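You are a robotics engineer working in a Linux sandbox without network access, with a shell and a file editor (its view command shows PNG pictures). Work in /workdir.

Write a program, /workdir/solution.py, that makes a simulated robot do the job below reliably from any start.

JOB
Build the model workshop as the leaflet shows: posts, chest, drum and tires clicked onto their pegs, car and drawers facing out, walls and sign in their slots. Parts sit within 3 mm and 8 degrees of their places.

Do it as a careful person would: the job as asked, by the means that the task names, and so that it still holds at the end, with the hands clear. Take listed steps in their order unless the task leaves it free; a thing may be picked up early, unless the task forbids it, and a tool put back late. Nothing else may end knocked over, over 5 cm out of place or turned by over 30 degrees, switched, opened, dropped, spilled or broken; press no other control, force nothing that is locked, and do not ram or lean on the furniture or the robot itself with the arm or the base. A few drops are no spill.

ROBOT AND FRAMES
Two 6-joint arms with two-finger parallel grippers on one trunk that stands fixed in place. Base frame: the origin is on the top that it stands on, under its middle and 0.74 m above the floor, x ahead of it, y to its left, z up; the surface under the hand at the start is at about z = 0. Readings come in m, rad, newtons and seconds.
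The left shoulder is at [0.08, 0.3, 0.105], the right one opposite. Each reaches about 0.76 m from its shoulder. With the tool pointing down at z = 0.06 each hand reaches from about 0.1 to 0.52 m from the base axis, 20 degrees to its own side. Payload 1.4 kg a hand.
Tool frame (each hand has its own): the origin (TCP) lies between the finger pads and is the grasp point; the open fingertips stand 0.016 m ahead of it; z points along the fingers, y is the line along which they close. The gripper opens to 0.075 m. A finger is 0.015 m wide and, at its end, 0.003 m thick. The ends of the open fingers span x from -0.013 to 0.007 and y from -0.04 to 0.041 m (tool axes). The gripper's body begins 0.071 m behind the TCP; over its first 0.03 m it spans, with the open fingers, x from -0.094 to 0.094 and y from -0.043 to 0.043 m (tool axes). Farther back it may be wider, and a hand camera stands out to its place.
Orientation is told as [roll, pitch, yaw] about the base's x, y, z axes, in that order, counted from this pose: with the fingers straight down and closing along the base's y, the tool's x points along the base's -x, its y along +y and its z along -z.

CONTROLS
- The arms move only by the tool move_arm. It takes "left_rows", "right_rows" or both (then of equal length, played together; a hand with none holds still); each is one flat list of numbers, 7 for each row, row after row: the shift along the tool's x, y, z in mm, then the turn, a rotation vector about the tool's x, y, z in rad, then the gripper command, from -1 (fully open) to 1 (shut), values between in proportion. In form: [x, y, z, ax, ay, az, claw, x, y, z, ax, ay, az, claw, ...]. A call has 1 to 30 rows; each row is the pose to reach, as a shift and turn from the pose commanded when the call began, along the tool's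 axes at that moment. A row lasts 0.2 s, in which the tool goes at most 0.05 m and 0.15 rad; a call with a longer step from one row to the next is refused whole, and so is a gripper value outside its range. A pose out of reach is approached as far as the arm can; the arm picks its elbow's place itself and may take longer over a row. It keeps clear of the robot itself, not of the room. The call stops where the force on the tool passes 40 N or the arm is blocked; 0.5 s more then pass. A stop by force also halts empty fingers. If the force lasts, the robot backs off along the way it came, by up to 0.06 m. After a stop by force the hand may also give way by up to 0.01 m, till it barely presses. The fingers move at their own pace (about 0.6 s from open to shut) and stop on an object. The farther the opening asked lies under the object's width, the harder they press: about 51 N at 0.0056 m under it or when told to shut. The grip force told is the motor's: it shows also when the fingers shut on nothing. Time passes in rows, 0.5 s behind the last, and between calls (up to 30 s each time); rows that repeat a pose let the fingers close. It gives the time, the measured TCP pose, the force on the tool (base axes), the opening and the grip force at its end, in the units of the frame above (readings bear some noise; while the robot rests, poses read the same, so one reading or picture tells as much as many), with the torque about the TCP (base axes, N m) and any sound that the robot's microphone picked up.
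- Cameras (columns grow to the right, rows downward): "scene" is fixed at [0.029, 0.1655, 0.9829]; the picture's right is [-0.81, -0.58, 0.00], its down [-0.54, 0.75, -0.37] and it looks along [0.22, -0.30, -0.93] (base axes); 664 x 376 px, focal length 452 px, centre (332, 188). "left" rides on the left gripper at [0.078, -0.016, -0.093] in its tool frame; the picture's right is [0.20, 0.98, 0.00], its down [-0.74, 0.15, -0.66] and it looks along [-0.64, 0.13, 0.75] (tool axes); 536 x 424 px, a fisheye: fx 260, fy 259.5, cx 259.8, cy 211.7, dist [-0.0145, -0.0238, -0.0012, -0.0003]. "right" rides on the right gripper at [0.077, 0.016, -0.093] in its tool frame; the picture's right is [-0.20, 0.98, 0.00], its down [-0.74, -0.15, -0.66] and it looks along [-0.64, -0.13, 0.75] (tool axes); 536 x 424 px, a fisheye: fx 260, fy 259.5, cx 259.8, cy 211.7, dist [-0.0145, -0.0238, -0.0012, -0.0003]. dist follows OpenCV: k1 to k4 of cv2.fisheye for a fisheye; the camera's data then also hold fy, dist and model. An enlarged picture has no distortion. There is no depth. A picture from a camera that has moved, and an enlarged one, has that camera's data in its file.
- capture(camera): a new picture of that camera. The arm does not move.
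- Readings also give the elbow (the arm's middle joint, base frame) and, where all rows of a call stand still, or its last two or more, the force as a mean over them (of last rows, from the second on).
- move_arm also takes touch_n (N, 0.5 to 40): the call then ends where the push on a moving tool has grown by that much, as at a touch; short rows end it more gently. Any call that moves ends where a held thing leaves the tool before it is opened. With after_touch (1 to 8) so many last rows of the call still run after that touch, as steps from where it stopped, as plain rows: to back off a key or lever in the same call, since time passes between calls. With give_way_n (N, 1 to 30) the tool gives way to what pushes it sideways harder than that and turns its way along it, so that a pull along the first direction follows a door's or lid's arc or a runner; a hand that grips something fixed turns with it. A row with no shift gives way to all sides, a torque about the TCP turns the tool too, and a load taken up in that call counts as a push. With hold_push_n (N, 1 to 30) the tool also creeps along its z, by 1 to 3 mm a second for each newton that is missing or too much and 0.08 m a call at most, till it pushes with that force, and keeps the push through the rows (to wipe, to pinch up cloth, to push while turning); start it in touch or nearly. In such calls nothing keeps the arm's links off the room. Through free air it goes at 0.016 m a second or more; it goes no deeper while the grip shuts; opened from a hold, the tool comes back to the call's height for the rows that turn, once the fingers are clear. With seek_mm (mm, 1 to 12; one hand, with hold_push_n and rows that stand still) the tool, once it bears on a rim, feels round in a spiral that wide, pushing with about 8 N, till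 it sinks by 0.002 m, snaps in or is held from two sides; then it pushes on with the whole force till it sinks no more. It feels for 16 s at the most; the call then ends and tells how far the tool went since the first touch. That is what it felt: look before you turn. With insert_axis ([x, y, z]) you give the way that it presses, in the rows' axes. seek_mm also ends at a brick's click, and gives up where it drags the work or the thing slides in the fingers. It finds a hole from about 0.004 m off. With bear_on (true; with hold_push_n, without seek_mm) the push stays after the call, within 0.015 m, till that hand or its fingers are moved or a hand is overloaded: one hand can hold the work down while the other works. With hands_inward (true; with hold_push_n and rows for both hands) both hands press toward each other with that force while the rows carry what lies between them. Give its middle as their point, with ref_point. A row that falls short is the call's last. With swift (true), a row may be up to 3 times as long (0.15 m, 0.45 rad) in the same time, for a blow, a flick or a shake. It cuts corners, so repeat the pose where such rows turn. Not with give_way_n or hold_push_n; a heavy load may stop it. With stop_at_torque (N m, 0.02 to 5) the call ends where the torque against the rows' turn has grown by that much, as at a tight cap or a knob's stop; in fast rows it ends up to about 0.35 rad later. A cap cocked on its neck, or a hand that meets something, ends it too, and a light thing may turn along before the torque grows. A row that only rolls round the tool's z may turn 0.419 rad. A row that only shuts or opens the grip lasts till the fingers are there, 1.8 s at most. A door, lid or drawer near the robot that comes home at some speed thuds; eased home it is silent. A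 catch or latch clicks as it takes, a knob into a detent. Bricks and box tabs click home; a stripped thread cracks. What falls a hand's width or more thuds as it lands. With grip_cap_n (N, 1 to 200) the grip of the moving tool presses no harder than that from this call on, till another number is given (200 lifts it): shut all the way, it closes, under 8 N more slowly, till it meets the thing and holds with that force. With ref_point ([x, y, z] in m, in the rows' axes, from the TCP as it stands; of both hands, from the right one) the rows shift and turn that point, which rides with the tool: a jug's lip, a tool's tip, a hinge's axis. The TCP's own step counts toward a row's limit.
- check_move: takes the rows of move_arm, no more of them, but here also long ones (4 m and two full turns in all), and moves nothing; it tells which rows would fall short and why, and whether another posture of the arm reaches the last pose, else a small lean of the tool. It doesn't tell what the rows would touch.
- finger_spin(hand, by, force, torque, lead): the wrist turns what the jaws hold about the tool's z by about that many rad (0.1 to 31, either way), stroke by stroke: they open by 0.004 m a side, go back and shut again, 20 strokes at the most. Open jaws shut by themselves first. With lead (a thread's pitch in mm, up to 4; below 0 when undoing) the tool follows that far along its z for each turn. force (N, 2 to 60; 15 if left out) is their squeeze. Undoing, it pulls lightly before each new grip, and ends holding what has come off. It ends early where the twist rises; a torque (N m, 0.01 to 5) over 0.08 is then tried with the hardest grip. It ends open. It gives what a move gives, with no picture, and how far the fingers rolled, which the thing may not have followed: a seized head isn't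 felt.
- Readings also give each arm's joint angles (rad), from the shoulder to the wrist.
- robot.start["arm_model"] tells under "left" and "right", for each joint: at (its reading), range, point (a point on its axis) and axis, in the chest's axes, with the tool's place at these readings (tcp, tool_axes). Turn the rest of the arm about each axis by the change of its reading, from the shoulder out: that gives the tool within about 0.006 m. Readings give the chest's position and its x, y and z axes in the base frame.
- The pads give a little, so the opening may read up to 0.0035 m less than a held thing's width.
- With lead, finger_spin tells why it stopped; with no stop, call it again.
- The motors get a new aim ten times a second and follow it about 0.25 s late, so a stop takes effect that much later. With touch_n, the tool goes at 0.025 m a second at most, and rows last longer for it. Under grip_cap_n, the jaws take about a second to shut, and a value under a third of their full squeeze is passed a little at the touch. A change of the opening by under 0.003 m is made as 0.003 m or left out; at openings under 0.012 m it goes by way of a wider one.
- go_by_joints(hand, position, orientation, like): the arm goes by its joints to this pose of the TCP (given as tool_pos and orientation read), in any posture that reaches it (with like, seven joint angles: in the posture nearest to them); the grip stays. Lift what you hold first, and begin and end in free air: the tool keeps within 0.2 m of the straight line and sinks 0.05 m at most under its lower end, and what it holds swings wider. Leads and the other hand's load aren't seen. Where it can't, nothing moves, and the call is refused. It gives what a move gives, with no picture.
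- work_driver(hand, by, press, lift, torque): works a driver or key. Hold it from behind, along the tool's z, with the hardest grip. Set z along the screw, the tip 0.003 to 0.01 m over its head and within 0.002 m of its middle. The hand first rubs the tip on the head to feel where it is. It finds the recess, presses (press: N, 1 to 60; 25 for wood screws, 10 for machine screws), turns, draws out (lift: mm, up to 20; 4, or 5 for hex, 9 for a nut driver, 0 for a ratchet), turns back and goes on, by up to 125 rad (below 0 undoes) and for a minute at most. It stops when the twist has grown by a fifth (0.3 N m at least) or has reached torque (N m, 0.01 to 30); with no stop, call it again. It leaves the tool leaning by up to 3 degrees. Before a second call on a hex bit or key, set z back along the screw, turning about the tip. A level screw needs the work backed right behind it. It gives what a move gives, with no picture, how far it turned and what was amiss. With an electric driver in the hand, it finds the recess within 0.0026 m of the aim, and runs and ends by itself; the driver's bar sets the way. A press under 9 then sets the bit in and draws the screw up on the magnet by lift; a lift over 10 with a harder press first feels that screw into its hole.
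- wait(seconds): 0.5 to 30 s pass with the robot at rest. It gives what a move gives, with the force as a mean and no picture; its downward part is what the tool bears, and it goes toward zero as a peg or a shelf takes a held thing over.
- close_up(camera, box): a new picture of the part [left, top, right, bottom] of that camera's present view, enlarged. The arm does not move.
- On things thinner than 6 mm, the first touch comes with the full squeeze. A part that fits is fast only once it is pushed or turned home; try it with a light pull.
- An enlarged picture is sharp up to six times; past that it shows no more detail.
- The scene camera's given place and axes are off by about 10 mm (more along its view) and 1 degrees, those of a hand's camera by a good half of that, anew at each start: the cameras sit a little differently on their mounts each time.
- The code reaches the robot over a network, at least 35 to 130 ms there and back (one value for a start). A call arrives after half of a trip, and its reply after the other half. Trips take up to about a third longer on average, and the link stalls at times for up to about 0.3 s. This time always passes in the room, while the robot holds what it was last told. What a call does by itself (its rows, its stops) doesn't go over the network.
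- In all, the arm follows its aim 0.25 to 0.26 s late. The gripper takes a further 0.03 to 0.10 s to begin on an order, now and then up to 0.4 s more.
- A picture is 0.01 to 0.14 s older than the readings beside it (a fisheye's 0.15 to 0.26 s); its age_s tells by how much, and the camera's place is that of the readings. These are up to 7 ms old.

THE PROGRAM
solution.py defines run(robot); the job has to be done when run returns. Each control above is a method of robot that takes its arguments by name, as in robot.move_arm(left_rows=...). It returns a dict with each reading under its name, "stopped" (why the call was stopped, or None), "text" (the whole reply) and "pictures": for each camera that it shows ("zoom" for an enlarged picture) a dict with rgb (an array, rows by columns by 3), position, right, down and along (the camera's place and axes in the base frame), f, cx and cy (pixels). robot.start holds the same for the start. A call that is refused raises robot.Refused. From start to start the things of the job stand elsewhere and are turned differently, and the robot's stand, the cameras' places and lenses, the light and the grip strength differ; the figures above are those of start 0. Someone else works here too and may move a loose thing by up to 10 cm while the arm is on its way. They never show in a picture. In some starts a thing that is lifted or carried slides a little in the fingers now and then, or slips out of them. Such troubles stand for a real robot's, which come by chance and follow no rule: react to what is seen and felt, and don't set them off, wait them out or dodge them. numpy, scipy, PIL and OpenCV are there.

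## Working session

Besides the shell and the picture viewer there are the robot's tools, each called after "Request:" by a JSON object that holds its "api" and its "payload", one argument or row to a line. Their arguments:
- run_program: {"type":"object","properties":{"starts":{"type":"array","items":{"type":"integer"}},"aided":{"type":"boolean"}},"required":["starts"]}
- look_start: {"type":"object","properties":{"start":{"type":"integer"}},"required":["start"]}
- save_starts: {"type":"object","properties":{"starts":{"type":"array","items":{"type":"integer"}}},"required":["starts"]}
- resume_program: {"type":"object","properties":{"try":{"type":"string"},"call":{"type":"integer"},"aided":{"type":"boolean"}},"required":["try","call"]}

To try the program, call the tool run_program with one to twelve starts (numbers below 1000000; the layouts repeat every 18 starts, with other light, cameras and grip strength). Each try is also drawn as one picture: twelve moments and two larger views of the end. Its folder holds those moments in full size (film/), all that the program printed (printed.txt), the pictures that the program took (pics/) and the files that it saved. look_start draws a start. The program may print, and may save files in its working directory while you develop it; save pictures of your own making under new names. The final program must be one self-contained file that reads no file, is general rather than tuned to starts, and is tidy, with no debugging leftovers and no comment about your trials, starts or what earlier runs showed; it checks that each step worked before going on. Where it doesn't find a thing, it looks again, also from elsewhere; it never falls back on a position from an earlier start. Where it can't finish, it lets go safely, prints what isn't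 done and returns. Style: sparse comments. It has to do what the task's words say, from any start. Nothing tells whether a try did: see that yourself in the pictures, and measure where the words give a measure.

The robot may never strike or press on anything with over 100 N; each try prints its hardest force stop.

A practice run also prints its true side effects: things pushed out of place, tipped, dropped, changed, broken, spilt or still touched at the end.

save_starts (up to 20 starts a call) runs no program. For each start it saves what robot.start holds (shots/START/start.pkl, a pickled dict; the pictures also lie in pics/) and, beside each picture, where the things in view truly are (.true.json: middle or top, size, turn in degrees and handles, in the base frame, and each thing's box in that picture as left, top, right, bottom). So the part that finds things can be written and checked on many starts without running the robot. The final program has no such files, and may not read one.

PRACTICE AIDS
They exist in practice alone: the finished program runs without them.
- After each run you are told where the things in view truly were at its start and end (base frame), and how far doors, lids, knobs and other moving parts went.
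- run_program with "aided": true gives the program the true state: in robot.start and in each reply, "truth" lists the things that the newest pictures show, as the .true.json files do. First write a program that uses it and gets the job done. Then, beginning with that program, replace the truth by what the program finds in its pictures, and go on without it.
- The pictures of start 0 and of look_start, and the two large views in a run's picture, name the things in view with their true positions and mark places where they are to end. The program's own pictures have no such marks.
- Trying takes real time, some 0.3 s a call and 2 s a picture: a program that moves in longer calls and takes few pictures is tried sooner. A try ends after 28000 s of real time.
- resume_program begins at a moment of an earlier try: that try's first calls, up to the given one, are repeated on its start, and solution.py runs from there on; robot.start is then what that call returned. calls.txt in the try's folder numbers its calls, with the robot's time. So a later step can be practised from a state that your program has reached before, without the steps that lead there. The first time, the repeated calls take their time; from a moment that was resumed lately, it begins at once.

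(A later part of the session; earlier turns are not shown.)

```bash
cd /workdir && cat src/i_find.py
```

```text
# ---------------------------------------------------------------- finding the parts

SURVEY = np.array([(0.36, 0.26), (0.32, 0.38), (0.22, 0.15), (0.22, -0.06), (0.42, -0.04), (0.42, -0.3), (0.24, -0.3)])
RACK_SHAPE = Shape([box(70, (-157, 22), (0, 15.5))])
RACK_SLOTS = [shift(0, -0.045 * k, 0.0165 if k < 3 else SLOT_FLOOR) for k in range(4)]


def apart(kind, A, B):
    """The distance and the angle between two poses of a part, given its symmetry."""
    traces = ((A @ kind.turns)[:, :3, :3] * B[:3, :3]).sum((1, 2))
    angle = np.arccos(np.clip((traces.max() - 1) / 2 if kind.order else A[:3, 2] @ B[:3, 2], -1, 1))
    return norm(apply(A, kind.shape.centre) - apply(B, kind.shape.centre)), angle


def guesses(kind, view, spot, level, count=10):
    """Distinct resting poses near the spot whose outline covers the most of the part's colour."""
    cover = cv2.resize(view.cue(kind.colour) - 0.3, None, fx=0.25, fy=0.25, interpolation=cv2.INTER_AREA)
    reach = int((0.01 + 0.25 * kind.shape.radius) * view.f[0] / norm(spot - view.eye) / 4) + 1
    padded, rated = np.pad(cover, reach), []
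    painted = [s for s in kind.shape.solids if s.colour == kind.colour] or kind.shape.solids
    for rest in kind.rests:
        for yaw in np.arange(0, 360, 10 if kind.order or abs(rest[2, 2]) < 0.9 else 360) * DEG:
            T, outline = kind.resting(about(2, yaw) @ rest, spot, level), np.zeros_like(cover)
            for s in painted:
                cv2.fillConvexPoly(outline, cv2.convexHull(np.int32(view.project(apply(T, s.points)) * 4 - 8)), 1, shift=4)
            _, merit, _, at = cv2.minMaxLoc(cv2.matchTemplate(padded, outline, cv2.TM_CCORR))
            middle = apply(T, kind.shape.centre)
            moved = view.on_level(view.project(middle) + 4 * (np.array(at) - reach), middle[2])
            rated.append((merit, shift(*(moved - middle)) @ T))
    kept = []
    for _, T in sorted(rated, key=lambda r: -r[0]):
        if len(kept) < count and all(apart(kind, T, other)[1] > 40 * DEG for other in kept):
            kept.append(T)
    return kept


def flips(kind, T):
    """The other ways in which the part could lie with much the same outline."""
    centre = shift(*kind.shape.centre)
    turned = [T @ centre @ turn(axis * np.pi) @ inv(centre) for axis in np.eye(3)]
    return [F for F in turned if apart(kind, T, F)[1] > 1 and kind.levelled(F)[2] @ F[2, :3] > 0.9]


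def colour_share(kind, T, view, screens):
    """How much of what would be seen of the part has its colour."""
    P = apply(T, np.random.default_rng(0).uniform(kind.shape.lo, kind.shape.hi, (400, 3)))
    D = P - view.eye
    seen = view.shows(view.project(P)) & np.isfinite(kind.shape.entry(T, view.eye, D))
    for shape, at, grow in screens:
        seen &= shape.entry(at, view.eye, D, grow) > 1
    return view.read(kind.colour, view.project(P))[seen].sum() / (seen.sum() + 5)


def tire_marks(view, uv, pixel):
    """How much each cell of a level grid looks like an evenly dark ring, with a pale hub or without."""
    light = cv2.GaussianBlur(np.log(view.read("hsv", uv)[..., 2] + 0.03), (0, 0), 0.8)

    def around(r):
        return np.sort([np.roll(light, np.int32(np.rint(p[:2])), (0, 1)) for p in ring(r / pixel, 0, n=8)], 0)
    rubber = around(7 * MM)[5:].mean(0)
    dark = ramp(around(0.017)[2:5].mean(0) - rubber, -0.3, 0.25)
    grey = view.read("hsv", uv)[..., 1] < 0.55
    return cv2.dilate(np.float32(dark * (0.25 * dark ** 2 + ramp(light - rubber, 0.05, 0.3)) * grey), disc(9))


def patches(kind, views, screens, blocks):
    """The places in reach where the views show the part's colour, the most striking first."""
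    pixel, size = 1.5 * MM, min(0.55 * kind.shape.radius, 0.025)
    total = count = 0
    for view in views:
        P, uv, shown = flatten(view, (0.3, -0.06), 0.46, 0.023 if kind is TIRES else 0.014, pixel)
        shown &= (unit(view.eye - P)[..., 2] > 0.5) & (np.abs(P[..., 0] - 0.33) < 0.28)
        cue = (tire_marks(view, uv, pixel) if kind is TIRES else view.read(kind.colour, uv)) * shown
        at = np.nonzero(cue > 0.1)
        D = P[at] - view.eye
        free = np.all([shape.entry(T, view.eye, D, 4 * grow) > 1.06 for shape, T, grow in screens(view)], 0)
        line = view.eye + D[:, None] * np.linspace(0.56, 1.06, 6)[:, None]
        free &= least_gap(line, np.zeros(6), blocks, -1) > 4 * MM if len(D) else True
        cue[at] *= free
        cue *= cue > 0.1
        shown[at] &= free
        total, count = total + cue, count + shown
    cue = np.float32(total / (count + 0.5))
    merit = cv2.GaussianBlur(cue, (0, 0), 0.5 * size / pixel) - cv2.GaussianBlur(cue, (0, 0), 1.5 * size / pixel)
    tops = np.nonzero((merit == cv2.dilate(merit, np.ones((21, 21), np.uint8))) & (merit > 0.02))
    spots = []
    for p in P[tops][np.argsort(-merit[tops])][:6]:
        for _ in range(3):
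            weight = cue ** 2 * (norm(P - p) < kind.shape.radius)
            p = np.tensordot(weight, P, 2) / weight.sum()
        if all(norm(p - other) > 0.02 for other in spots):
            spots.append(p)
    return spots


def rack_guess(view):
    """The place of the long wall, from the pale tops of the two side walls beside it."""
    pixel = 1.5 * MM
    P, uv, shown = flatten(view, view.on_level(view.c - [0, 70], WALL_TOP), 0.22, WALL_TOP, pixel)
    pale = np.sqrt(view.read("smooth", uv).min(-1))
    ridge = np.clip(pale - np.maximum(np.roll(pale, 4, 0), np.roll(pale, -4, 0)), -0.05, 0.12) * shown
    x, y = np.meshgrid(*[np.arange(-52, 53) * pixel] * 2)
    found = []
    for yaw in np.arange(-30, 31, 1.5) * DEG:
        along, across = x * np.cos(yaw) + y * np.sin(yaw), y * np.cos(yaw) - x * np.sin(yaw)
        lines = (np.abs(along) < 0.068) * ramp(np.abs(np.abs(across) - 0.0225), 4 * MM, MM)
        merit = cv2.filter2D(np.float32(ridge), -1, np.float32(lines))
        at = np.unravel_index(merit.argmax(), merit.shape)
        found.append((merit[at], pose(about(2, yaw), P[at] * [1, 1, 0]) @ shift(0, 0.0675, 0)))
    return max(found, key=lambda f: f[0])[1]


def finger_marks(opening):
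    line = np.array([(6.5, 23, -48), (6.5, 14.4, -28), (6.5, 6.7, -8), (6.3, 2.9, 16), (6.3, 0.1, 16), (-5.1, 0.1, 16),
                     (-27.8, 0.1, -13)]) * MM + [0, opening / 2, 0]
    marks = []
    for s in BOTH:
        P = line * [1, s, 1]
        marks += [(a, b, away, unit(0.6 * EX - EZ), "dark", 1.0)
                  for a, b, away in zip(P, P[1:], [s * EY] * 3 + [EZ, EZ, unit(EZ - EX)])]
    return Shape([box(1, 1, (-300, -299))], marks)


class Finder(Cell):
    def known(self, thing=None):
        shapes = [(t.kind.shape, t.T, MM) for t in self.things if t is not thing and t is not self.slab]
        return shapes + ([] if self.rack is None else [(RACK_SHAPE, self.rack, 0)])

    def screens(self, view, thing):
        other = self.other(view.arm)
        return hand_screens(view) + hand_shapes(other.T, other.width, 3 * MM) + self.known(thing)

    def refit(self, kind, T, cov, view, thing=None, mm=4, mean=None):
        """Fits a part that is about this many mm off in the picture."""
        mean, screens = T if mean is None else mean, self.screens(view, thing)
        pixels = MM * view.scale(kind.shape, T)
        reach = [r for r in (3 * pixels, 1.2 * pixels) if r > 9] + [8, 4]
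        starts = [T] + sweep(kind.shape, T, cov, view, screens, 2.5 * mm * pixels)
        return likeliest([fit(kind.shape, start, cov, [view], screens, reach, mean) for start in starts], mean, cov)

    def fit_resting(self, kind, T, view, thing=None, mm=4):
        middle = apply(T, kind.shape.centre)
        mean = kind.resting(kind.levelled(T), middle, self.level(middle, kind))
        tilt = 3.5 if kind is POST and mean[2, 2] < 0.5 else 1.0
        tilt += 0 if self.even(middle, kind.shape.radius) else 0.08 / kind.shape.radius
        cov = about_point(spread((mm, mm, 1.5), (tilt, tilt, mm if kind in PLATES else 2 * mm)), mean, middle)
        return self.refit(kind, mean, cov, view, thing, mm)

    def zoom(self, arm, middle, size):
        return arm.view(middle + np.vstack([np.eye(3), -np.eye(3)]) * size)

    def visit(self, target, distance, cost, arm=None, owner=None):
        """Brings a camera to the cheapest free view of the target, and returns its arm.

        cost takes the directions from the target."""
        arm = arm or self.arms[int(target[1] < 0.08)]
        for arm in (arm, self.other(arm)):
            self.park(self.other(arm))
            for q in arm.vantages(target, distance, lambda E, Q: cost(unit(E[:, :3, 3] - target)) + 0.05 * arm.effort(Q),
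                                  3, 0.018, owner):
                path = arm.way(q)
                if path:
                    arm.follow(path)
                    return arm
        return None

    def survey(self, places, slant=0.0):
        """Wide views of these places from above."""
        views = []
        for xy in places:
            way = unit(np.r_[slant * self.rng.normal(size=2), 1])
            arm = self.visit(np.r_[xy, 0.04], (0.24, 0.31), lambda d: -3 * d @ way)
            if arm:
                views.append(arm.view())
        return views

    def sight_fingers(self, arm):
        """Ties the camera to the fingertips, seen against the slab."""
        arm.opening = OPEN
        self.park(self.other(arm))
        over = apply(self.slab.T, 0.045 * EZ)
        for q in arm.vantages(self.slab.T[:3, 3], (0.15, 0.19), lambda E, Q: norm(arm.forward(Q)[:, :3, 3] - over), 3, 0.012):
            arm.travel(q)
            view = arm.view(apply(arm.T, [[0, -0.06, -0.02], [0, 0.06, -0.02], [0, 0, 0.03]]))
            view.T = arm.mount
            found = fit(finger_marks(view.width), np.eye(4), spread(3, 0.6), [view], (), (30, 15, 6, 3))
            SHOW(view, found, "fingers", dd(delta(np.eye(4), found.T)))
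            if found.share > 0.7:
                return self.calibration.add_fingers(arm, inv(found.T) @ arm.mount)

    def fit_slab(self, view):
        T = self.slab.T
        mean = pose(about(2, heading(T[:, 0])), (*T[:2, 3], SLAB_TOP))
        found = self.refit(SLAB, T, spread((3, 3, 2), (0.5, 0.5, 1.5)), view, None, 6, mean)
        SHOW(view, found, "slab", dd(delta(T, found.T)))
        return found

    def check_slab(self, arm, near=None):
        """Renews the slab's pose from where the arm is, with a close look at the place `near` if one is given."""
        whole = apply(self.slab.T, SLAB.shape.points)
        close = [] if near is None else [near + np.vstack([np.eye(3), -np.eye(3)]) * 0.075]
        for points in close + [whole, None]:
            found = self.fit_slab(arm.view(points))
            if found.count > 90 and found.share > (0.5 if points is None else 0.65):
                return self.slab.put(found.T)
        raise Astray(self.slab)

    def find_slab(self):
        for slant in (0, 0.2, 0.3, 0.4):
            for view in self.survey([self.slab.T[:2, 3] + self.rng.normal(size=2) * 0.15 * slant], slant):
                found = self.fit_slab(view)
                if found.share < 0.7:
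                    found = max(found, self.seek_slab(view), key=lambda f: f.evidence)
                if found.share > 0.55 and found.count > 100:
                    return self.slab.put(found.T)
        raise Trouble("the slab was not found")

    def seek_slab(self, view):
        """Looks for the slab all over the view; what stands on it goes with it."""
        fits, was = [], self.slab and self.slab.T
        for T in slab_guesses(view):
            riders = [(t.kind.shape, T @ t.local, 2 * MM) for t in self.things if t.parent and t.parent is self.slab]
            screens = hand_screens(view, 5 * MM) + riders
            fits.append(fit(SLAB.shape, T, spread((12, 12, 10), 3), [view], screens, (30, 20, 10, 5, 3)))
        return max(fits, key=lambda f: f.share * (f.count > 100))

    def identify(self, kind, spot, starts=(), arm=None):
        """How a part near the spot lies, from as many views as it takes to tell; None if it is not there."""
        size, distance = kind.shape.radius + 0.012, (0.2, 0.28) if kind in PLATES else (0.14, 0.22)
        if kind in PLATES:
            across = starts[0][:3, 1] if len(starts) else np.zeros(3)
            arm = self.visit(spot, distance, lambda d: 3 * np.abs(d[:, 2] - 0.75) - np.abs(d @ across), arm)
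        else:
            arm = self.visit(spot, (0.18, 0.25), lambda d: -2 * d[:, 2], arm)
        if arm is None:
            return None
        view = self.zoom(arm, spot, size)
        if kind.colour:
            starts = list(starts) + guesses(kind, view, spot, self.level(spot, kind))
        fits = [self.fit_resting(kind, T, view) for T in starts]
        if kind.colour:
            fits = [f for f in fits if colour_share(kind, f.T, view, self.screens(view, None)) > 0.15]
        if not fits or max(f.share for f in fits) < 0.35:
            SHOW(view, Fit(None), "none " + kind.name, spot)
            return None
        fits += [self.fit_resting(kind, T, view) for T in flips(kind, max(fits, key=lambda f: f.evidence).T)]
        SHOW(view, max(fits, key=lambda f: f.evidence), "first " + kind.name, sorted(round(f.evidence) for f in fits)[-4:])
        rivals, seen = [[f.evidence, f.T] for f in fits], [unit(view.eye - spot)]
        for _ in range(4):
            rivals.sort(key=lambda r: -r[0])
            lead, T = rivals[0]
            rivals = rivals[:1] + [r for r in rivals if r[0] > lead - 40 and apart(kind, r[1], T)[1] > 0.5]
            if len(rivals) == 1 and lead > 25 or lead < -20:
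                break
            middle = apply(T, kind.shape.centre)
            telling = T[:3, 1 if kind in PLATES or kind is CHEST and T[2, 2] > 0.5 else 2]

            def cost(d):
                return 4 * np.maximum(0.6 - d[:, 2], 0) - cdist(d, seen).min(1) - 0.5 * np.abs(d @ telling)
            arm = self.visit(middle, distance, cost, arm)
            if arm is None:
                break
            view = self.zoom(arm, middle, size)
            seen.append(unit(view.eye - middle))
            for rival in rivals:
                found = self.fit_resting(kind, rival[1], view)
                rival[:] = rival[0] + found.evidence, found.T if found.share > 0.45 else rival[1]
                rival is rivals[0] and SHOW(view, found, "more " + kind.name, [round(r[0]) for r in rivals])
        lead, T = max(rivals, key=lambda r: r[0])
        LOG("identified", kind.name, round(lead), apply(T, kind.shape.centre), T[2, :3], T[:3, 0])
        return T if lead > 25 else None

    def find_rack(self, views):
        """Adds the rack, with the furniture that stands by it, and returns the slots' poses."""
        def fits(view):
            W = rack_guess(view)
            walls = [(kind, W @ slot) for kind, slot in zip((LONG_WALL, SIDE_WALL, SIDE_WALL), RACK_SLOTS)]
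            return [fit(kind.shape, T, spread((5, 3, 2), (1, 0.5, 1.5)), [view],
                        hand_screens(view) + [(k.shape, F, MM) for k, F in walls if F is not T] + [(RACK_SHAPE, W, 0)],
                        (10, 6, 3)) for kind, T in walls]
        found = max(map(fits, views), key=lambda walls: sum(f.evidence for f in walls))
        LOG("rack", [(round(f.share, 2), round(f.count), f.T[:3, 3]) for f in found])
        if sum(f.evidence for f in found) < 40:
            return False
        places = [f.T @ inv(slot) for f, slot in zip(found, RACK_SLOTS)]
        middle, way = np.median([T[:3, 3] for T in places], 0), np.median([T[:3, 0] for T in places], 0)
        self.rack = pose(about(2, heading(way)), middle * [1, 1, 0])
        self.fixed = furniture(self.rack)
        return True

    def find(self, thing, views=()):
        """Looks where the part last stood, around there, and then all over the table."""
        kind, T = thing.kind, None
        if thing in self.things:
            self.things.remove(thing)
        last = [] if thing.local is None else [thing.middle[:2]]
        if thing.stood is not None:
            T = self.identify(kind, apply(thing.stood, kind.shape.centre), [thing.stood])
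        for slant in (0, 0.1, 0.3, 0.5) if kind.colour else ():
            if T is None:
                views = views if len(views) and not slant else self.survey(SURVEY if slant or not last else last, slant)
                spots = patches(kind, views, lambda v: hand_screens(v) + self.known(), STANDS + self.fixed[kind is SIGN:])
                LOG("spots", kind.name, np.round(spots, 3).tolist())
                T = next((T for T in (self.identify(kind, spot) for spot in spots[:4]) if T is not None), None)
        if T is None:
            raise Trouble(f"the {kind.name} was not found")
        thing.put(T)
        self.things.append(thing)
```

```bash
cd /workdir && cat src/j_hands.py src/z_debug.py; ls exp runs; cat ed.py ov.py
```

```text
# ---------------------------------------------------------------- handling the parts

class Worker(Finder):
    def plan(self, thing, seat):
        blocks = STANDS + self.fixed + [b for t in self.things if t is not thing for b in t.blocks()]
        return Planner(self, thing, self.slab.T @ seat, blocks).next_move()

    def relook(self, arm, thing):
        view = self.zoom(arm, thing.middle, thing.kind.shape.radius + 6 * MM)
        if thing.kind in (LONG_WALL, SIDE_WALL, SIGN):
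            found = self.refit(thing.kind, thing.T, spread((3, 3, 1.5), (0.7, 0.4, 1.5)), view, thing)
        else:
            found = self.fit_resting(thing.kind, thing.T, view, thing)
        SHOW(view, found, "relook", dd(delta(thing.T, found.T)))
        if found.share < 0.4:
            raise Trouble(f"the {thing.kind.name} is not where it was")
        thing.put(found.T)

    def above(self, T, opening, level):
        """The tool's pose, raised till the fingertips clear the level."""
        low = apply(T, hand_balls("right", opening)[:2 * len(FINGER), :3])[:, 2].min()
        return lifted(T, max(level + 2 * MM - low, 0))

    def shut(self, arm, thing, index):
        kind, grasp = thing.kind, thing.kind.grasps[index]
        off = inv(arm.T) @ thing.T @ grasp
        arm.grip(0)
        LOG("shut", round(arm.width / MM, 1), dd(delta(np.eye(4), off)))
        if not -4.5 * MM < arm.width - kind.widths[index[0]] < 2.5 * MM:
            raise Trouble(f"the grip on the {kind.name} is amiss")
        arm.held, arm.index, thing.parent = thing, index, arm
        thing.local = pose(about(1, rotvec(off)[1]), off[:3, 3] * [1, 0, 1]) @ inv(grasp)

    def take(self, thing, move):
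        arm, kind = move.arm, thing.kind
        grasp, snug = kind.grasps[move.index], kind.widths[move.index[0]] + 2 * CLEAR
        thing.put(move.start)
        rise = rise_of(kind, thing.T)
        q, wide = arm.inverse(lifted(thing.T @ grasp, rise)), min(snug + 0.02, OPEN)
        self.park(self.other(arm))
        arm.opening = wide if arm.gaps(q[None], wide)[0] > 5 * MM else snug
        arm.travel(q)
        self.relook(arm, thing)
        T = self.above(thing.T @ grasp, snug, self.level(thing.middle))
        arm.opening = snug
        arm.slide(lifted(T, 0.8 * rise), rest=2)
        arm.slide(lifted(T, 2 * MM), 0.008)
        arm.settle(T)
        self.shut(arm, thing, move.index)
        arm.slide(lifted(arm.T, rise), 0.008)

    def gauge(self, arm):
        """Measures how the part sits in the fingers."""
        thing, kind = arm.held, arm.held.kind
        view = arm.view(apply(thing.T, kind.shape.points * 1.3 - 0.3 * kind.shape.centre))
        cov = about_point(spread((1.5, 0.5, 1.5), (1, 4, 1)), thing.T, arm.T[:3, 3], arm.T[:3, :3])
        found = self.refit(kind, thing.T, cov, view, thing, 3)
        SHOW(view, found, "gauge", dd(delta(np.eye(4), inv(arm.T) @ found.T @ inv(thing.local))))
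        if found.share > 0.4:
            thing.put(found.T, arm)

    def check_slab(self, arm, near):
        view = self.zoom(arm, near, 0.075)
        T = self.slab.T
        mean = pose(about(2, heading(T[:, 0])), (*T[:2, 3], SLAB_TOP))
        found = self.refit(SLAB, T, spread((3, 3, 2), (0.5, 0.5, 1.5)), view, None, 6, mean)
        SHOW(view, found, "slab", dd(delta(T, found.T)))
        if found.share < 0.6:
            raise Trouble("the slab is not where it was")
        self.slab.put(found.T)

    def let_go(self, arm, rise):
        thing = arm.held
        thing.put(thing.T)
        arm.held = None
        arm.grip(thing.kind.widths[arm.index[0]] + 2 * CLEAR)
        arm.slide(lifted(arm.T, rise), 0.008)

    def set_down(self, thing, move):
        arm, kind = move.arm, thing.kind
        slant = inv(kind.grasps[move.index]) @ kind.grasps[move.release]
        rise = rise_of(kind, move.goal)
        arm.travel(arm.inverse(lifted(move.goal @ inv(thing.local) @ slant, rise)))
        self.gauge(arm)
        T, level = move.goal @ inv(thing.local) @ slant, self.level(move.goal[:3, 3])
        T = lifted(T, level - apply(T @ thing.local, kind.shape.points)[:, 2].min())
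        T = self.above(T, arm.width + 2 * CLEAR, level)
        arm.slide(lifted(T, 3 * MM), 0.008)
        arm.settle(T)
        self.let_go(arm, rise)
        thing.put(move.goal)

    def hand_over(self, thing, move):
        giver, taker, kind = move.arm, self.other(move.arm), thing.kind
        grasp = kind.grasps[move.release]
        self.park(taker)
        giver.travel(giver.inverse(move.goal @ inv(thing.local)))
        self.gauge(giver)
        taker.opening = 0.03
        taker.travel(taker.inverse(thing.T @ grasp @ BACK_OFF))
        for back, mm in ((0.025, 5), (0.005, 2)):
            view = taker.view(apply(thing.T, kind.shape.points))
            cov = about_point(spread(mm, mm / 4), thing.T, (thing.T @ grasp)[:3, 3])
            found = self.refit(kind, thing.T, cov, view, thing, mm)
            SHOW(view, found, "meet", dd(delta(thing.T @ grasp, found.T @ grasp)))
            if found.share > 0.45:
                thing.put(found.T, giver)
            taker.slide(thing.T @ grasp @ shift(0, 0, -back), 0.008)
        taker.settle(thing.T @ grasp)
        self.shut(taker, thing, move.release)
        LOG("both", giver.force, taker.force)
        giver.held = None
        giver.grip(0.025)
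        giver.slide(giver.T @ BACK_OFF)
        self.park(giver)

    def press(self, arm, force, rows=10, **options):
        T = arm.T
        reply = arm.play([arm.T] * rows, hold_push_n=force, insert_axis=[float(v) for v in -arm.T[2, :3]], **options)
        LOG("press", force, options, dd(delta(T, arm.T)), arm.force, [l for l in reply["text"].split("\n") if "_" not in l and "joints" not in l])
        return reply

    def insert(self, thing, move):
        arm, kind = move.arm, thing.kind
        seat = inv(self.slab.T) @ move.goal

        def aim(height):
            return self.slab.T @ lifted(seat, height) @ inv(thing.local)

        def off():
            return delta(seat, inv(self.slab.T) @ thing.T)

        arm.travel(arm.inverse(aim(kind.rise)))
        for height in (kind.sink + 3 * MM, kind.sink + 2 * MM):
            self.check_slab(arm, move.goal[:3, 3])
            self.gauge(arm)
            LOG("off", dd(off()))
            arm.slide(aim(height), 0.006)
            arm.settle(aim(height), thing.local[:3, 3], 0.3 * MM)
        LOG("gate", dd(off()))
        if kind.push:
            self.press(arm, 6)
            LOG("light", dd(off()))
            if off()[2] > 3.5 * MM:
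                self.press(arm, kind.push, seek_mm=3)
                LOG("sought", dd(off()))
            self.press(arm, kind.push)
        else:
            arm.slide(aim(2 * MM), 0.003)
            arm.settle(aim(0.3 * MM))
        LOG("after", dd(off()), arm.force)
        self.gauge(arm)
        self.check_slab(arm, move.goal[:3, 3])
        LOG("seen", dd(off()))
        T = arm.T
        thing.put(self.slab.T @ seat, self.slab)
        thing.seat, arm.held = seat, None
        arm.grip(thing.kind.widths[arm.index[0]] + 2 * CLEAR)
        LOG("opened", dd(delta(T, arm.T)), arm.force)
        arm.slide(lifted(T, kind.rise + 0.01), 0.008)
        self.check_slab(arm, move.goal[:3, 3])
        view = self.zoom(arm, thing.middle, kind.shape.radius + 6 * MM)
        found = self.refit(kind, thing.T, spread(2, 3), view, thing)
        SHOW(view, found, "seated", dd(delta(thing.T, found.T)))


# ---- debugging layer (development only)
import pickle as _pk, time as _tm, traceback as _tb
np.set_printoptions(precision=3, suppress=True, linewidth=200, legacy='1.25')
def dd(d): return np.r_[d[:3]*1000,d[3:]/DEG].round(2)
def _strip(r):
    r=dict(r);r['pictures']={k:{a:b for a,b in p.items() if a!='rgb'} for k,p in (r.get('pictures') or {}).items()};return r
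class Rec:
    def __init__(s,robot):
        s._r=robot;s.start=robot.start;s.Refused=robot.Refused;s.n=0;s.clock=0;s.truth=robot.start.get('truth')
        s._f=not isinstance(robot.__class__.__dict__.get('replay'),int);s._all=[];s._lines=[];s._put('start',{},robot.start)
    def _put(s,name,k,r):
        s._all.append((name,k,_strip(r)))
        if len(s._all)%100==0: s.save()
    def save(s):
        if s._f:
            with open('rec.pkl','wb') as f: _pk.dump(s._all,f)
            with open('log.txt','w') as f: f.write('\n'.join(s._lines)+'\n')
    def __getattr__(s,name):
        def f(**k):
            r=getattr(s._r,name)(**k);s.n+=1;s.clock=r.get('clock',s.clock);s._put(name,k,r);s.last=r
            if r.get('truth'): s.truth=r['truth']
            if r.get('stopped'): LOG('STOP',r['stopped'][:90])
            if 'sound' in r.get('text',''): LOG('SOUND',[l for l in r['text'].split('\n') if 'sound' in l])
            return r
        return f
REC=[None]
def LOG(*a):
    r=REC[0];t=' '.join([f'[{r.n} {r.clock:.0f}s]']+[str(x) for x in a]);r._lines.append(t)
    if not r._f: print(t)
def overlay(v,f=(),txt=None,sc=1):
    im=(np.clip(v.rgb,0,1)[:,:,::-1]*255).astype(np.uint8).copy()
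    if sc!=1: im=cv2.resize(im,None,fx=sc,fy=sc,interpolation=cv2.INTER_CUBIC)
    for ff in (f if isinstance(f,(list,tuple)) else [f]):
      for c in ff.contours:
        if c.view is v and hasattr(c,'backed'):
            for u,b in zip(v.project(apply(ff.T,c.local)),c.backed):
                cv2.circle(im,(int(u[0]*sc),int(u[1]*sc)),1,(0,255,0) if b>0.5 else (255,0,255),-1)
    if txt: cv2.putText(im,txt,(3,40),0,0.6,(255,255,0),2)
    return im
def SHOW(v,f,name,*a):
    r=REC[0];LOG(name,f'share {f.share:.2f} n {f.count:.0f}',*a)
    if r._f: cv2.imwrite(f'o{r.n:04d}_{name}.jpg',overlay(v,f,f'{r.n} {name} {f.share:.2f}'),[1,85])
CASES=[]
_refit=Finder.refit
def _spy(s,kind,T,cov,view,thing=None,mm=4,mean=None):
    f=_refit(s,kind,T,cov,view,thing,mm,mean)
    CASES.append(dict(n=REC[0].n,kind=kind.name,T=T,cov=cov,mm=mm,mean=mean,found=f.T,share=f.share,cam=view.T,mount=view.arm.mount,width=view.width,
        others=[(t.kind.name,t.T) for t in s.things if t is not thing and t is not s.slab]))
    return f
Finder.refit=_spy
_save=Rec.save
def _save2(s):
    _save(s)
    if s._f: _pk.dump(CASES,open('cases.pkl','wb'))
Rec.save=_save2
exp:
base.py
e1.py
e2.py
e3.py
e4.py
e5.py
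kin.py
view.py
x1.py
x2.py
x3.py
x4.py
x5.py

runs:
002_start1
003_start0
004_start0
005_start8
006_start0
006_start13
007_start0
007_start10
007_start13
008_start12
008_start4
008_start9
009_start13
010_start0
010_start13
010_start7
011_start0
011_start3
011_start9
012_start3
013_start3
014_start0
014_start1
014_start10
014_start14
014_start5
014_start7
015_start3
015_start4
015_start8
def sub(f,a,b,n=1):
    f=f if '/' in f else [x for x in __import__('glob').glob('/workdir/src/'+f+'_*.py')][0]
    s=open(f).read();assert s.count(a)>=1,(f,a);open(f,'w').write(s.replace(a,b) if n==0 else s.replace(a,b,n))
import sys,glob
from mont import mont
fs=[]
for a in sys.argv[2:]:
    d,_,pat=a.partition(':');r=glob.glob(f'runs/{d.split("_")[0].zfill(3)}_start{d.split("_")[1]}')[0]
    al=sorted(glob.glob(r+'/o*.jpg'))
    if pat and pat[0].isdigit():
        for p in pat.split(','):
            lo,_,hi=p.partition('-');fs+=[f for f in al if int(lo)<=int(f.split('/')[-1][1:5])<=int(hi or lo)]
    else: fs+=[f for f in al if pat in f]
cols=int(sys.argv[1]);mont(fs,cols,'v/a.png',min(1,1900/cols/536),False);print(len(fs))
```

View /workdir/start0/pics/000_scene.png

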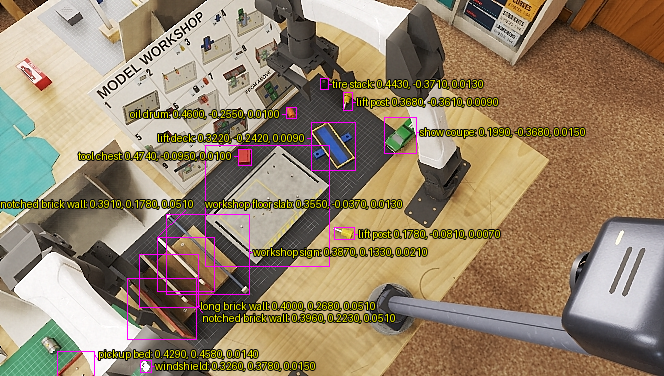

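```bash
cd /workdir && cat exp/x4.py | head -120; echo ------; cat exp/x5.py; echo -----; cat t18.py; echo ----; cat fake.py; du -sh runs shots; ls runs/014_start0 | head -20; ls shots/0
```

```text
def truth(cell,name): return [t for t in cell.robot.start['truth'] if name in t['name']]
def tpose(t): return pose(about(2,t['yaw']*DEG),t['centre'])
def keep(views,name,v):
    views[name]=dict(n=REC[0].n,T=v.T,q=v.q,hand=v.arm.hand,width=v.width,mount=v.arm.mount);_pk.dump(views,open('views.pkl','wb'))
def run(robot):
    REC[0]=robot=Rec(robot)
    try: main(robot)
    except Exception: LOG(_tb.format_exc())
    finally: robot.save()
def main(robot):
    t0=_tm.time();cell=Worker(robot);cal=cell.calibration;left,right=cell.arms;V={}
    cell.rise()
    for arm in (left,right): cell.calibrate(arm,7)
    LOG('misfit',round(cal.misfit),cal.moves)
    cell.slab=Thing(SLAB,cal.slab);cell.things.append(cell.slab)
    S=tpose(truth(cell,'slab')[0]);fix=shift(*(cal.slab[:2,3]-S[:2,3]),0)
    for arm,targets in ((left,((.36,.24),(.22,.15))),(right,((.22,-.06),(.42,-.04),(.42,-.3),(.24,-.3)))):
        for k,p in enumerate(targets):
            if cell.visit(arm,np.r_[p,0.01],(0.27,0.34),lambda d:-3*d[:,2]): keep(V,f'survey{arm.hand}{k}',arm.view())
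            else: LOG('no survey',p)
    W=fix@tpose(truth(cell,'long')[0]);W[2,3]=0;cell.rack=W;cell.fixed=furniture(W)+[Block(1000,1000,(0,32),owner='unknown')]
    cell.things+=[Thing(LONG_WALL,lifted(W,.0165))]+[Thing(SIDE_WALL,W@shift(0,y,.0165)) for y in(-.045,-.09)]
    t=truth(cell,'sign')[0];T=fix@tpose(t);T[2,3]=t['foot_top_z'][0];cell.things.append(Thing(SIGN,T))
    for nm,kind in (('deck',DECK),('coupe',CAR),('post',POST),('chest',CHEST),('drum',DRUM),('stack',TIRES)):
        for t in truth(cell,nm):
            p=apply(fix,t['centre']);arm=right if p[1]<0.1 else left
            cell.visit(arm,p,(0.18,0.25),lambda d:-2*d[:,2])
            T=cell.identify(arm,kind,p)
            LOG(nm,t['centre'],t['yaw'],t['tilt'],None if T is None else (apply(T,kind.shape.centre),T[2,:3],T[:3,2]))
            if T is not None: cell.things.append(Thing(kind,T))
    cell.fixed.pop()
    for arm in (left,right): m=arm.mount;cell.sight_fingers(arm);LOG('fingers',dd(delta(m,arm.mount)))
    LOG('real',_tm.time()-t0)
    import os
    walls=[t for t in cell.things if t.kind is SIDE_WALL]
    for kind,seat in STEPS:
        thing=None
        for n in range(6):
          try:
            c=[(cell.plan(t,seat),t) for t in ([thing] if thing else cell.things) if t.kind is kind and t.seat is None]
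            if not any(x[0] for x in c): LOG('==== no plan',kind.name);break
            move,thing=min([x for x in c if x[0]],key=lambda x:x[0].cost)
            LOG('====',kind.name,move.arm.hand,move.end,round(move.cost,1),move.index,move.release,'tilt',np.arccos(-(move.goal@kind.grasps[move.release])[2,2])/DEG)
            if thing.parent is None: cell.take(thing,move)
            if move.end=='seat': cell.insert(thing,move);break
            (cell.set_down if move.end=='spot' else cell.hand_over)(thing,move)
          except Trouble as e:
            LOG('TROUBLE',e)
            arm=move.arm
            try:
                for a in cell.arms:
                    if a.held and a.width<0.002: a.held.put(a.held.T);a.held=None;LOG('lost')
                if not arm.held: arm.grip(max(arm.width,0.03))
                arm.slide(lifted(arm.T,0.03))
                if 'slab' in str(e):
                    cell.visit(arm,cell.slab.T[:3,3],(0.25,0.33),lambda d:-d[:,2]);f=cell.seek_slab(arm,arm.view());LOG('slab',f.share)
                    if f.share>0.6: cell.slab.put(f.T)
                elif not arm.held and kind.colour:
                    arm.opening=OPEN;cell.visit(arm,thing.middle,(0.18,0.25),lambda d:-2*d[:,2])
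                    t=min([t for t in robot.truth if dict(car='coupe',tires='stack').get(kind.name,kind.name) in t['name']],key=lambda t:norm(t['centre']-thing.middle))
                    LOG('truth',t['centre'],thing.middle)
                    T=cell.identify(arm,kind,apply(fix,t['centre']),thing)
                    if T is not None: thing.put(T)
            except (Trouble,ValueError) as e: LOG('TROUBLE2',e)
    for a in cell.arms: cell.park(a)
    LOG('real',_tm.time()-t0)
------
def run(robot):
    REC[0]=robot=Rec(robot)
    try: main(robot)
    except Exception: LOG(_tb.format_exc())
    finally: robot.save()
def main(robot):
    cell=Worker(robot);cal=cell.calibration;left,right=cell.arms;rng=np.random.default_rng(int(abs(right.T[0,3])*1e7))
    cell.rise();cell.calibrate(right,4);arm=right
    cell.slab=Thing(SLAB,cal.slab);cell.things.append(cell.slab);cell.fixed=[];out=[]
    def S1(T): arm.play([T]*4)
    def S2(T):
        a=arm.T;arm.play([nudge(a,delta(a,T)*min(k/5,1)) for k in range(1,8)])
    def S3(T):
        q=arm.inverse(T);A=np.array([.3,.6,.6,.6,1.1,.7])*DEG*[1,1,-1,1,1,1]
        arm.play(arm.forward(q+np.array([1,1,-.8,-.8,.62,.62,-.46,-.46,.3,.3,0,0])[:,None]*A))
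    def S4(T):
        q=arm.inverse(T);d=arm.inverse(lifted(T,.008))-q;d=np.where(d<0,-1,1)*np.maximum(abs(d),np.array([.5,1,1.2,1.2,1.8,1.2])*DEG)
        arm.play(arm.forward(q+np.array([.6,1,1,.7,.45,.25,.1,0,0])[:,None]*d))
    def S0(T): arm.play([T]*2)
    for yaw,p in ((0.9,(0.3,-0.06,0.11)),(-0.4,(0.36,-0.1,0.11))):
        base=pose(about(2,yaw)@DOWN,p);arm.travel(arm.inverse(base));arm.grip(0.014)
        for rep in range(4):
            for S in (S0,S1,S2,S3,S4):
                T=nudge(base,np.r_[rng.uniform(-2,2,3)*MM,rng.uniform(-.5,.5,3)*DEG]);E=[];V=[]
                for it in range(4):
                    S(T);E.append(dd(delta(T,arm.T)))
                    if rep<2 and S in(S1,S3,S4) and it>0:
                        v=arm.view();f=fit(SLAB.shape,cell.slab.T,spread(4,1.5),[v],hand_screens(v,4*MM),(12,6,3));cell.slab.put(f.T)
                        V.append(dd(delta(T,inv(f.T)@arm.T))-dd(delta(T,arm.T)))
                arm.play([arm.T]*3);E.append(dd(delta(T,arm.T)))
                a=arm.T;arm.play([lifted(a,-k*MM) for k in (1,2,3,3)]);E.append(dd(delta(lifted(a,-3*MM),arm.T)))
                out.append((yaw,S.__name__,np.array(E),np.array(V)))
    T=pose(about(1,-0.6)@DOWN,(0.33,-0.1,0.16));arm.travel(arm.inverse(T));arm.settle(T)
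    a=arm.T;arm.play([a]*6,hold_push_n=5,insert_axis=[float(v) for v in -a[2,:3]]);LOG('axis',dd(delta(a,arm.T)),a[:3,2])
    _pk.dump(out,open('settle.pkl','wb'))
-----
from fake import *
import json
NAMES={'post':POST,'deck':DECK,'coupe':CAR,'chest':CHEST,'stack':TIRES,'drum':DRUM,'long':LONG_WALL,'notched':SIDE_WALL,'sign':SIGN,'slab':SLAB}
def world(st,rng):
    T={}
    for f in glob.glob(f'/workdir/shots/{st}/pics/*.true.json'):
        for x in json.load(open(f))['things']: T[x['name']+str(x['centre'])]=x
    things=[]
    for x in T.values():
        k=[v for n,v in NAMES.items() if n in x['name']]
        if not k: continue
        k=k[0];R=about(2,x['yaw']*DEG)
        if k is CAR: R=R@about(2,np.pi/2)
        if k is SLAB: P=pose(R,x['centre'][:2]+[SLAB_TOP])
        elif k in(LONG_WALL,SIDE_WALL): P=pose(R,x['centre'][:2]+[0.0165])
        elif k is SIGN: P=pose(R,x['centre'][:2]+[x['foot_top_z'][0]])
        elif x['tilt']>45: P=k.resting(about(2,rng.uniform(0,6.3))@k.rests[1],x['centre'])
        else: P=k.resting(R,x['centre'])
        things.append(Thing(k,P))
    return things
if __name__=='__main__':
  f=Fake();c=Cell(f);c.level=lambda P,s:np.full(len(P),TABLE)
  for st in map(int,sys.argv[1:]):
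    things=world(st%18,np.random.default_rng(st));c.slab=slab=[t for t in things if t.kind is SLAB][0]
    W=[t for t in things if t.kind is LONG_WALL][0].T.copy();W[2,3]=0;out=[];t0=time.time()
    for kind,S in STEPS:
        for n in range(5):
            best=None
            for t in [t for t in things if t.kind is kind and t.seat is None] if n==0 else [t]:
                blocks=STANDS+furniture(W)+[b for o in things if o is not t for b in o.blocks()]
                m=Planner(c,t,slab.T@S,blocks).next_move()
                if m and(best is None or m.cost<best[0].cost): best=m,t
            if best is None:
                out.append(f'{kind.name}:FAIL')
                if t.kind is kind: t.put(slab.T@S);t.seat=S
                break
            m,t=best;t.put(m.goal)
            if n==0: out.append(f'{kind.name[:4]}({m.cost:.1f})')
            out[-1]+=m.arm.hand[0]+(f"{np.arccos(-(m.goal@kind.grasps[m.release])[2,2])/DEG:.0f}" if m.end=='seat' else '>' if m.end=='hand' else "'"*int(abs(wrap(m.release[1]-m.index[1],60)))+'^'*int(m.goal[2,3]>0.018))
            if m.end=='hand': o=c.other(m.arm);t.put(m.goal,o);o.index=m.release
            if m.end=='seat': t.seat=S;break
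    print(st,' '.join(out),round(time.time()-t0),flush=True)
----
# kinematic stand-in for the robot: checks row limits and code paths, no pictures
from dev import *
S=pickle.load(open('shots/0/start.pkl','rb'))
class Fake:
    Refused=Exception;replay=1
    def __init__(s): s.start=S;s.T={h:toolpose(S,h) for h in HANDS};s.t=0
    def move_arm(s,**k):
        for h in HANDS:
            if h+'_rows' in k:
                R=np.reshape(k[h+'_rows'],(-1,7));assert len(R)<=30,len(R)
                P=[s.T[h]]+[s.T[h]@pose(rot(r[3:6]),r[:3]*MM) for r in R]
                for a,b in zip(P,P[1:]): d=delta(a,b);assert norm(d[:3])<0.05 and norm(d[3:])<0.15,d
                s.T[h]=P[-1];s.t+=0.5+0.2*len(R)
        r=dict(S,clock=s.t)
        from scipy.spatial.transform import Rotation as Ro
        for h in HANDS: r[h+'_tool_pos']=s.T[h][:3,3];r[h+'_orientation']=Ro.from_matrix(s.T[h][:3,:3]@DOWN).as_euler('xyz')
        return r
if __name__=='__main__':
    f=Fake();c=Cell(f);print([a.q for a in c.arms]);c.rise();print([a.q for a in c.arms])
    for arm in c.arms:
        c.park(c.other(arm));print('park',f.t,c.other(arm).T[:3,3])
        for k in range(6):
            t0=time.time();Q=arm.vantages(np.array([0.3,0,0.02]),(0.17,0.33),lambda E,Q:c.rng.random(len(Q)));t1=time.time()
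            arm.travel(Q[0]);print(Q[0],arm.T[:3,3],round(f.t,1),round(t1-t0,2),round(time.time()-t1,2))
    c.calibration.slab=shift(0.3,0,0.02);print(np.sqrt(np.diag(c.calibration.doubt(arm,Q)[0])))
287M	runs
58M	shots
calls.txt
cases.pkl
film.png
log.txt
o0084_relook.jpg
o0094_gauge.jpg
o0105_relook.jpg
o0115_slab.jpg
o0116_gauge.jpg
o0122_slab.jpg
o0123_gauge.jpg
o0132_gauge.jpg
o0133_slab.jpg
o0136_slab.jpg
o0137_seated.jpg
o0140_relook.jpg
o0150_gauge.jpg
o0161_relook.jpg
o0171_slab.jpg
o0172_gauge.jpg
pics
start.pkl
```

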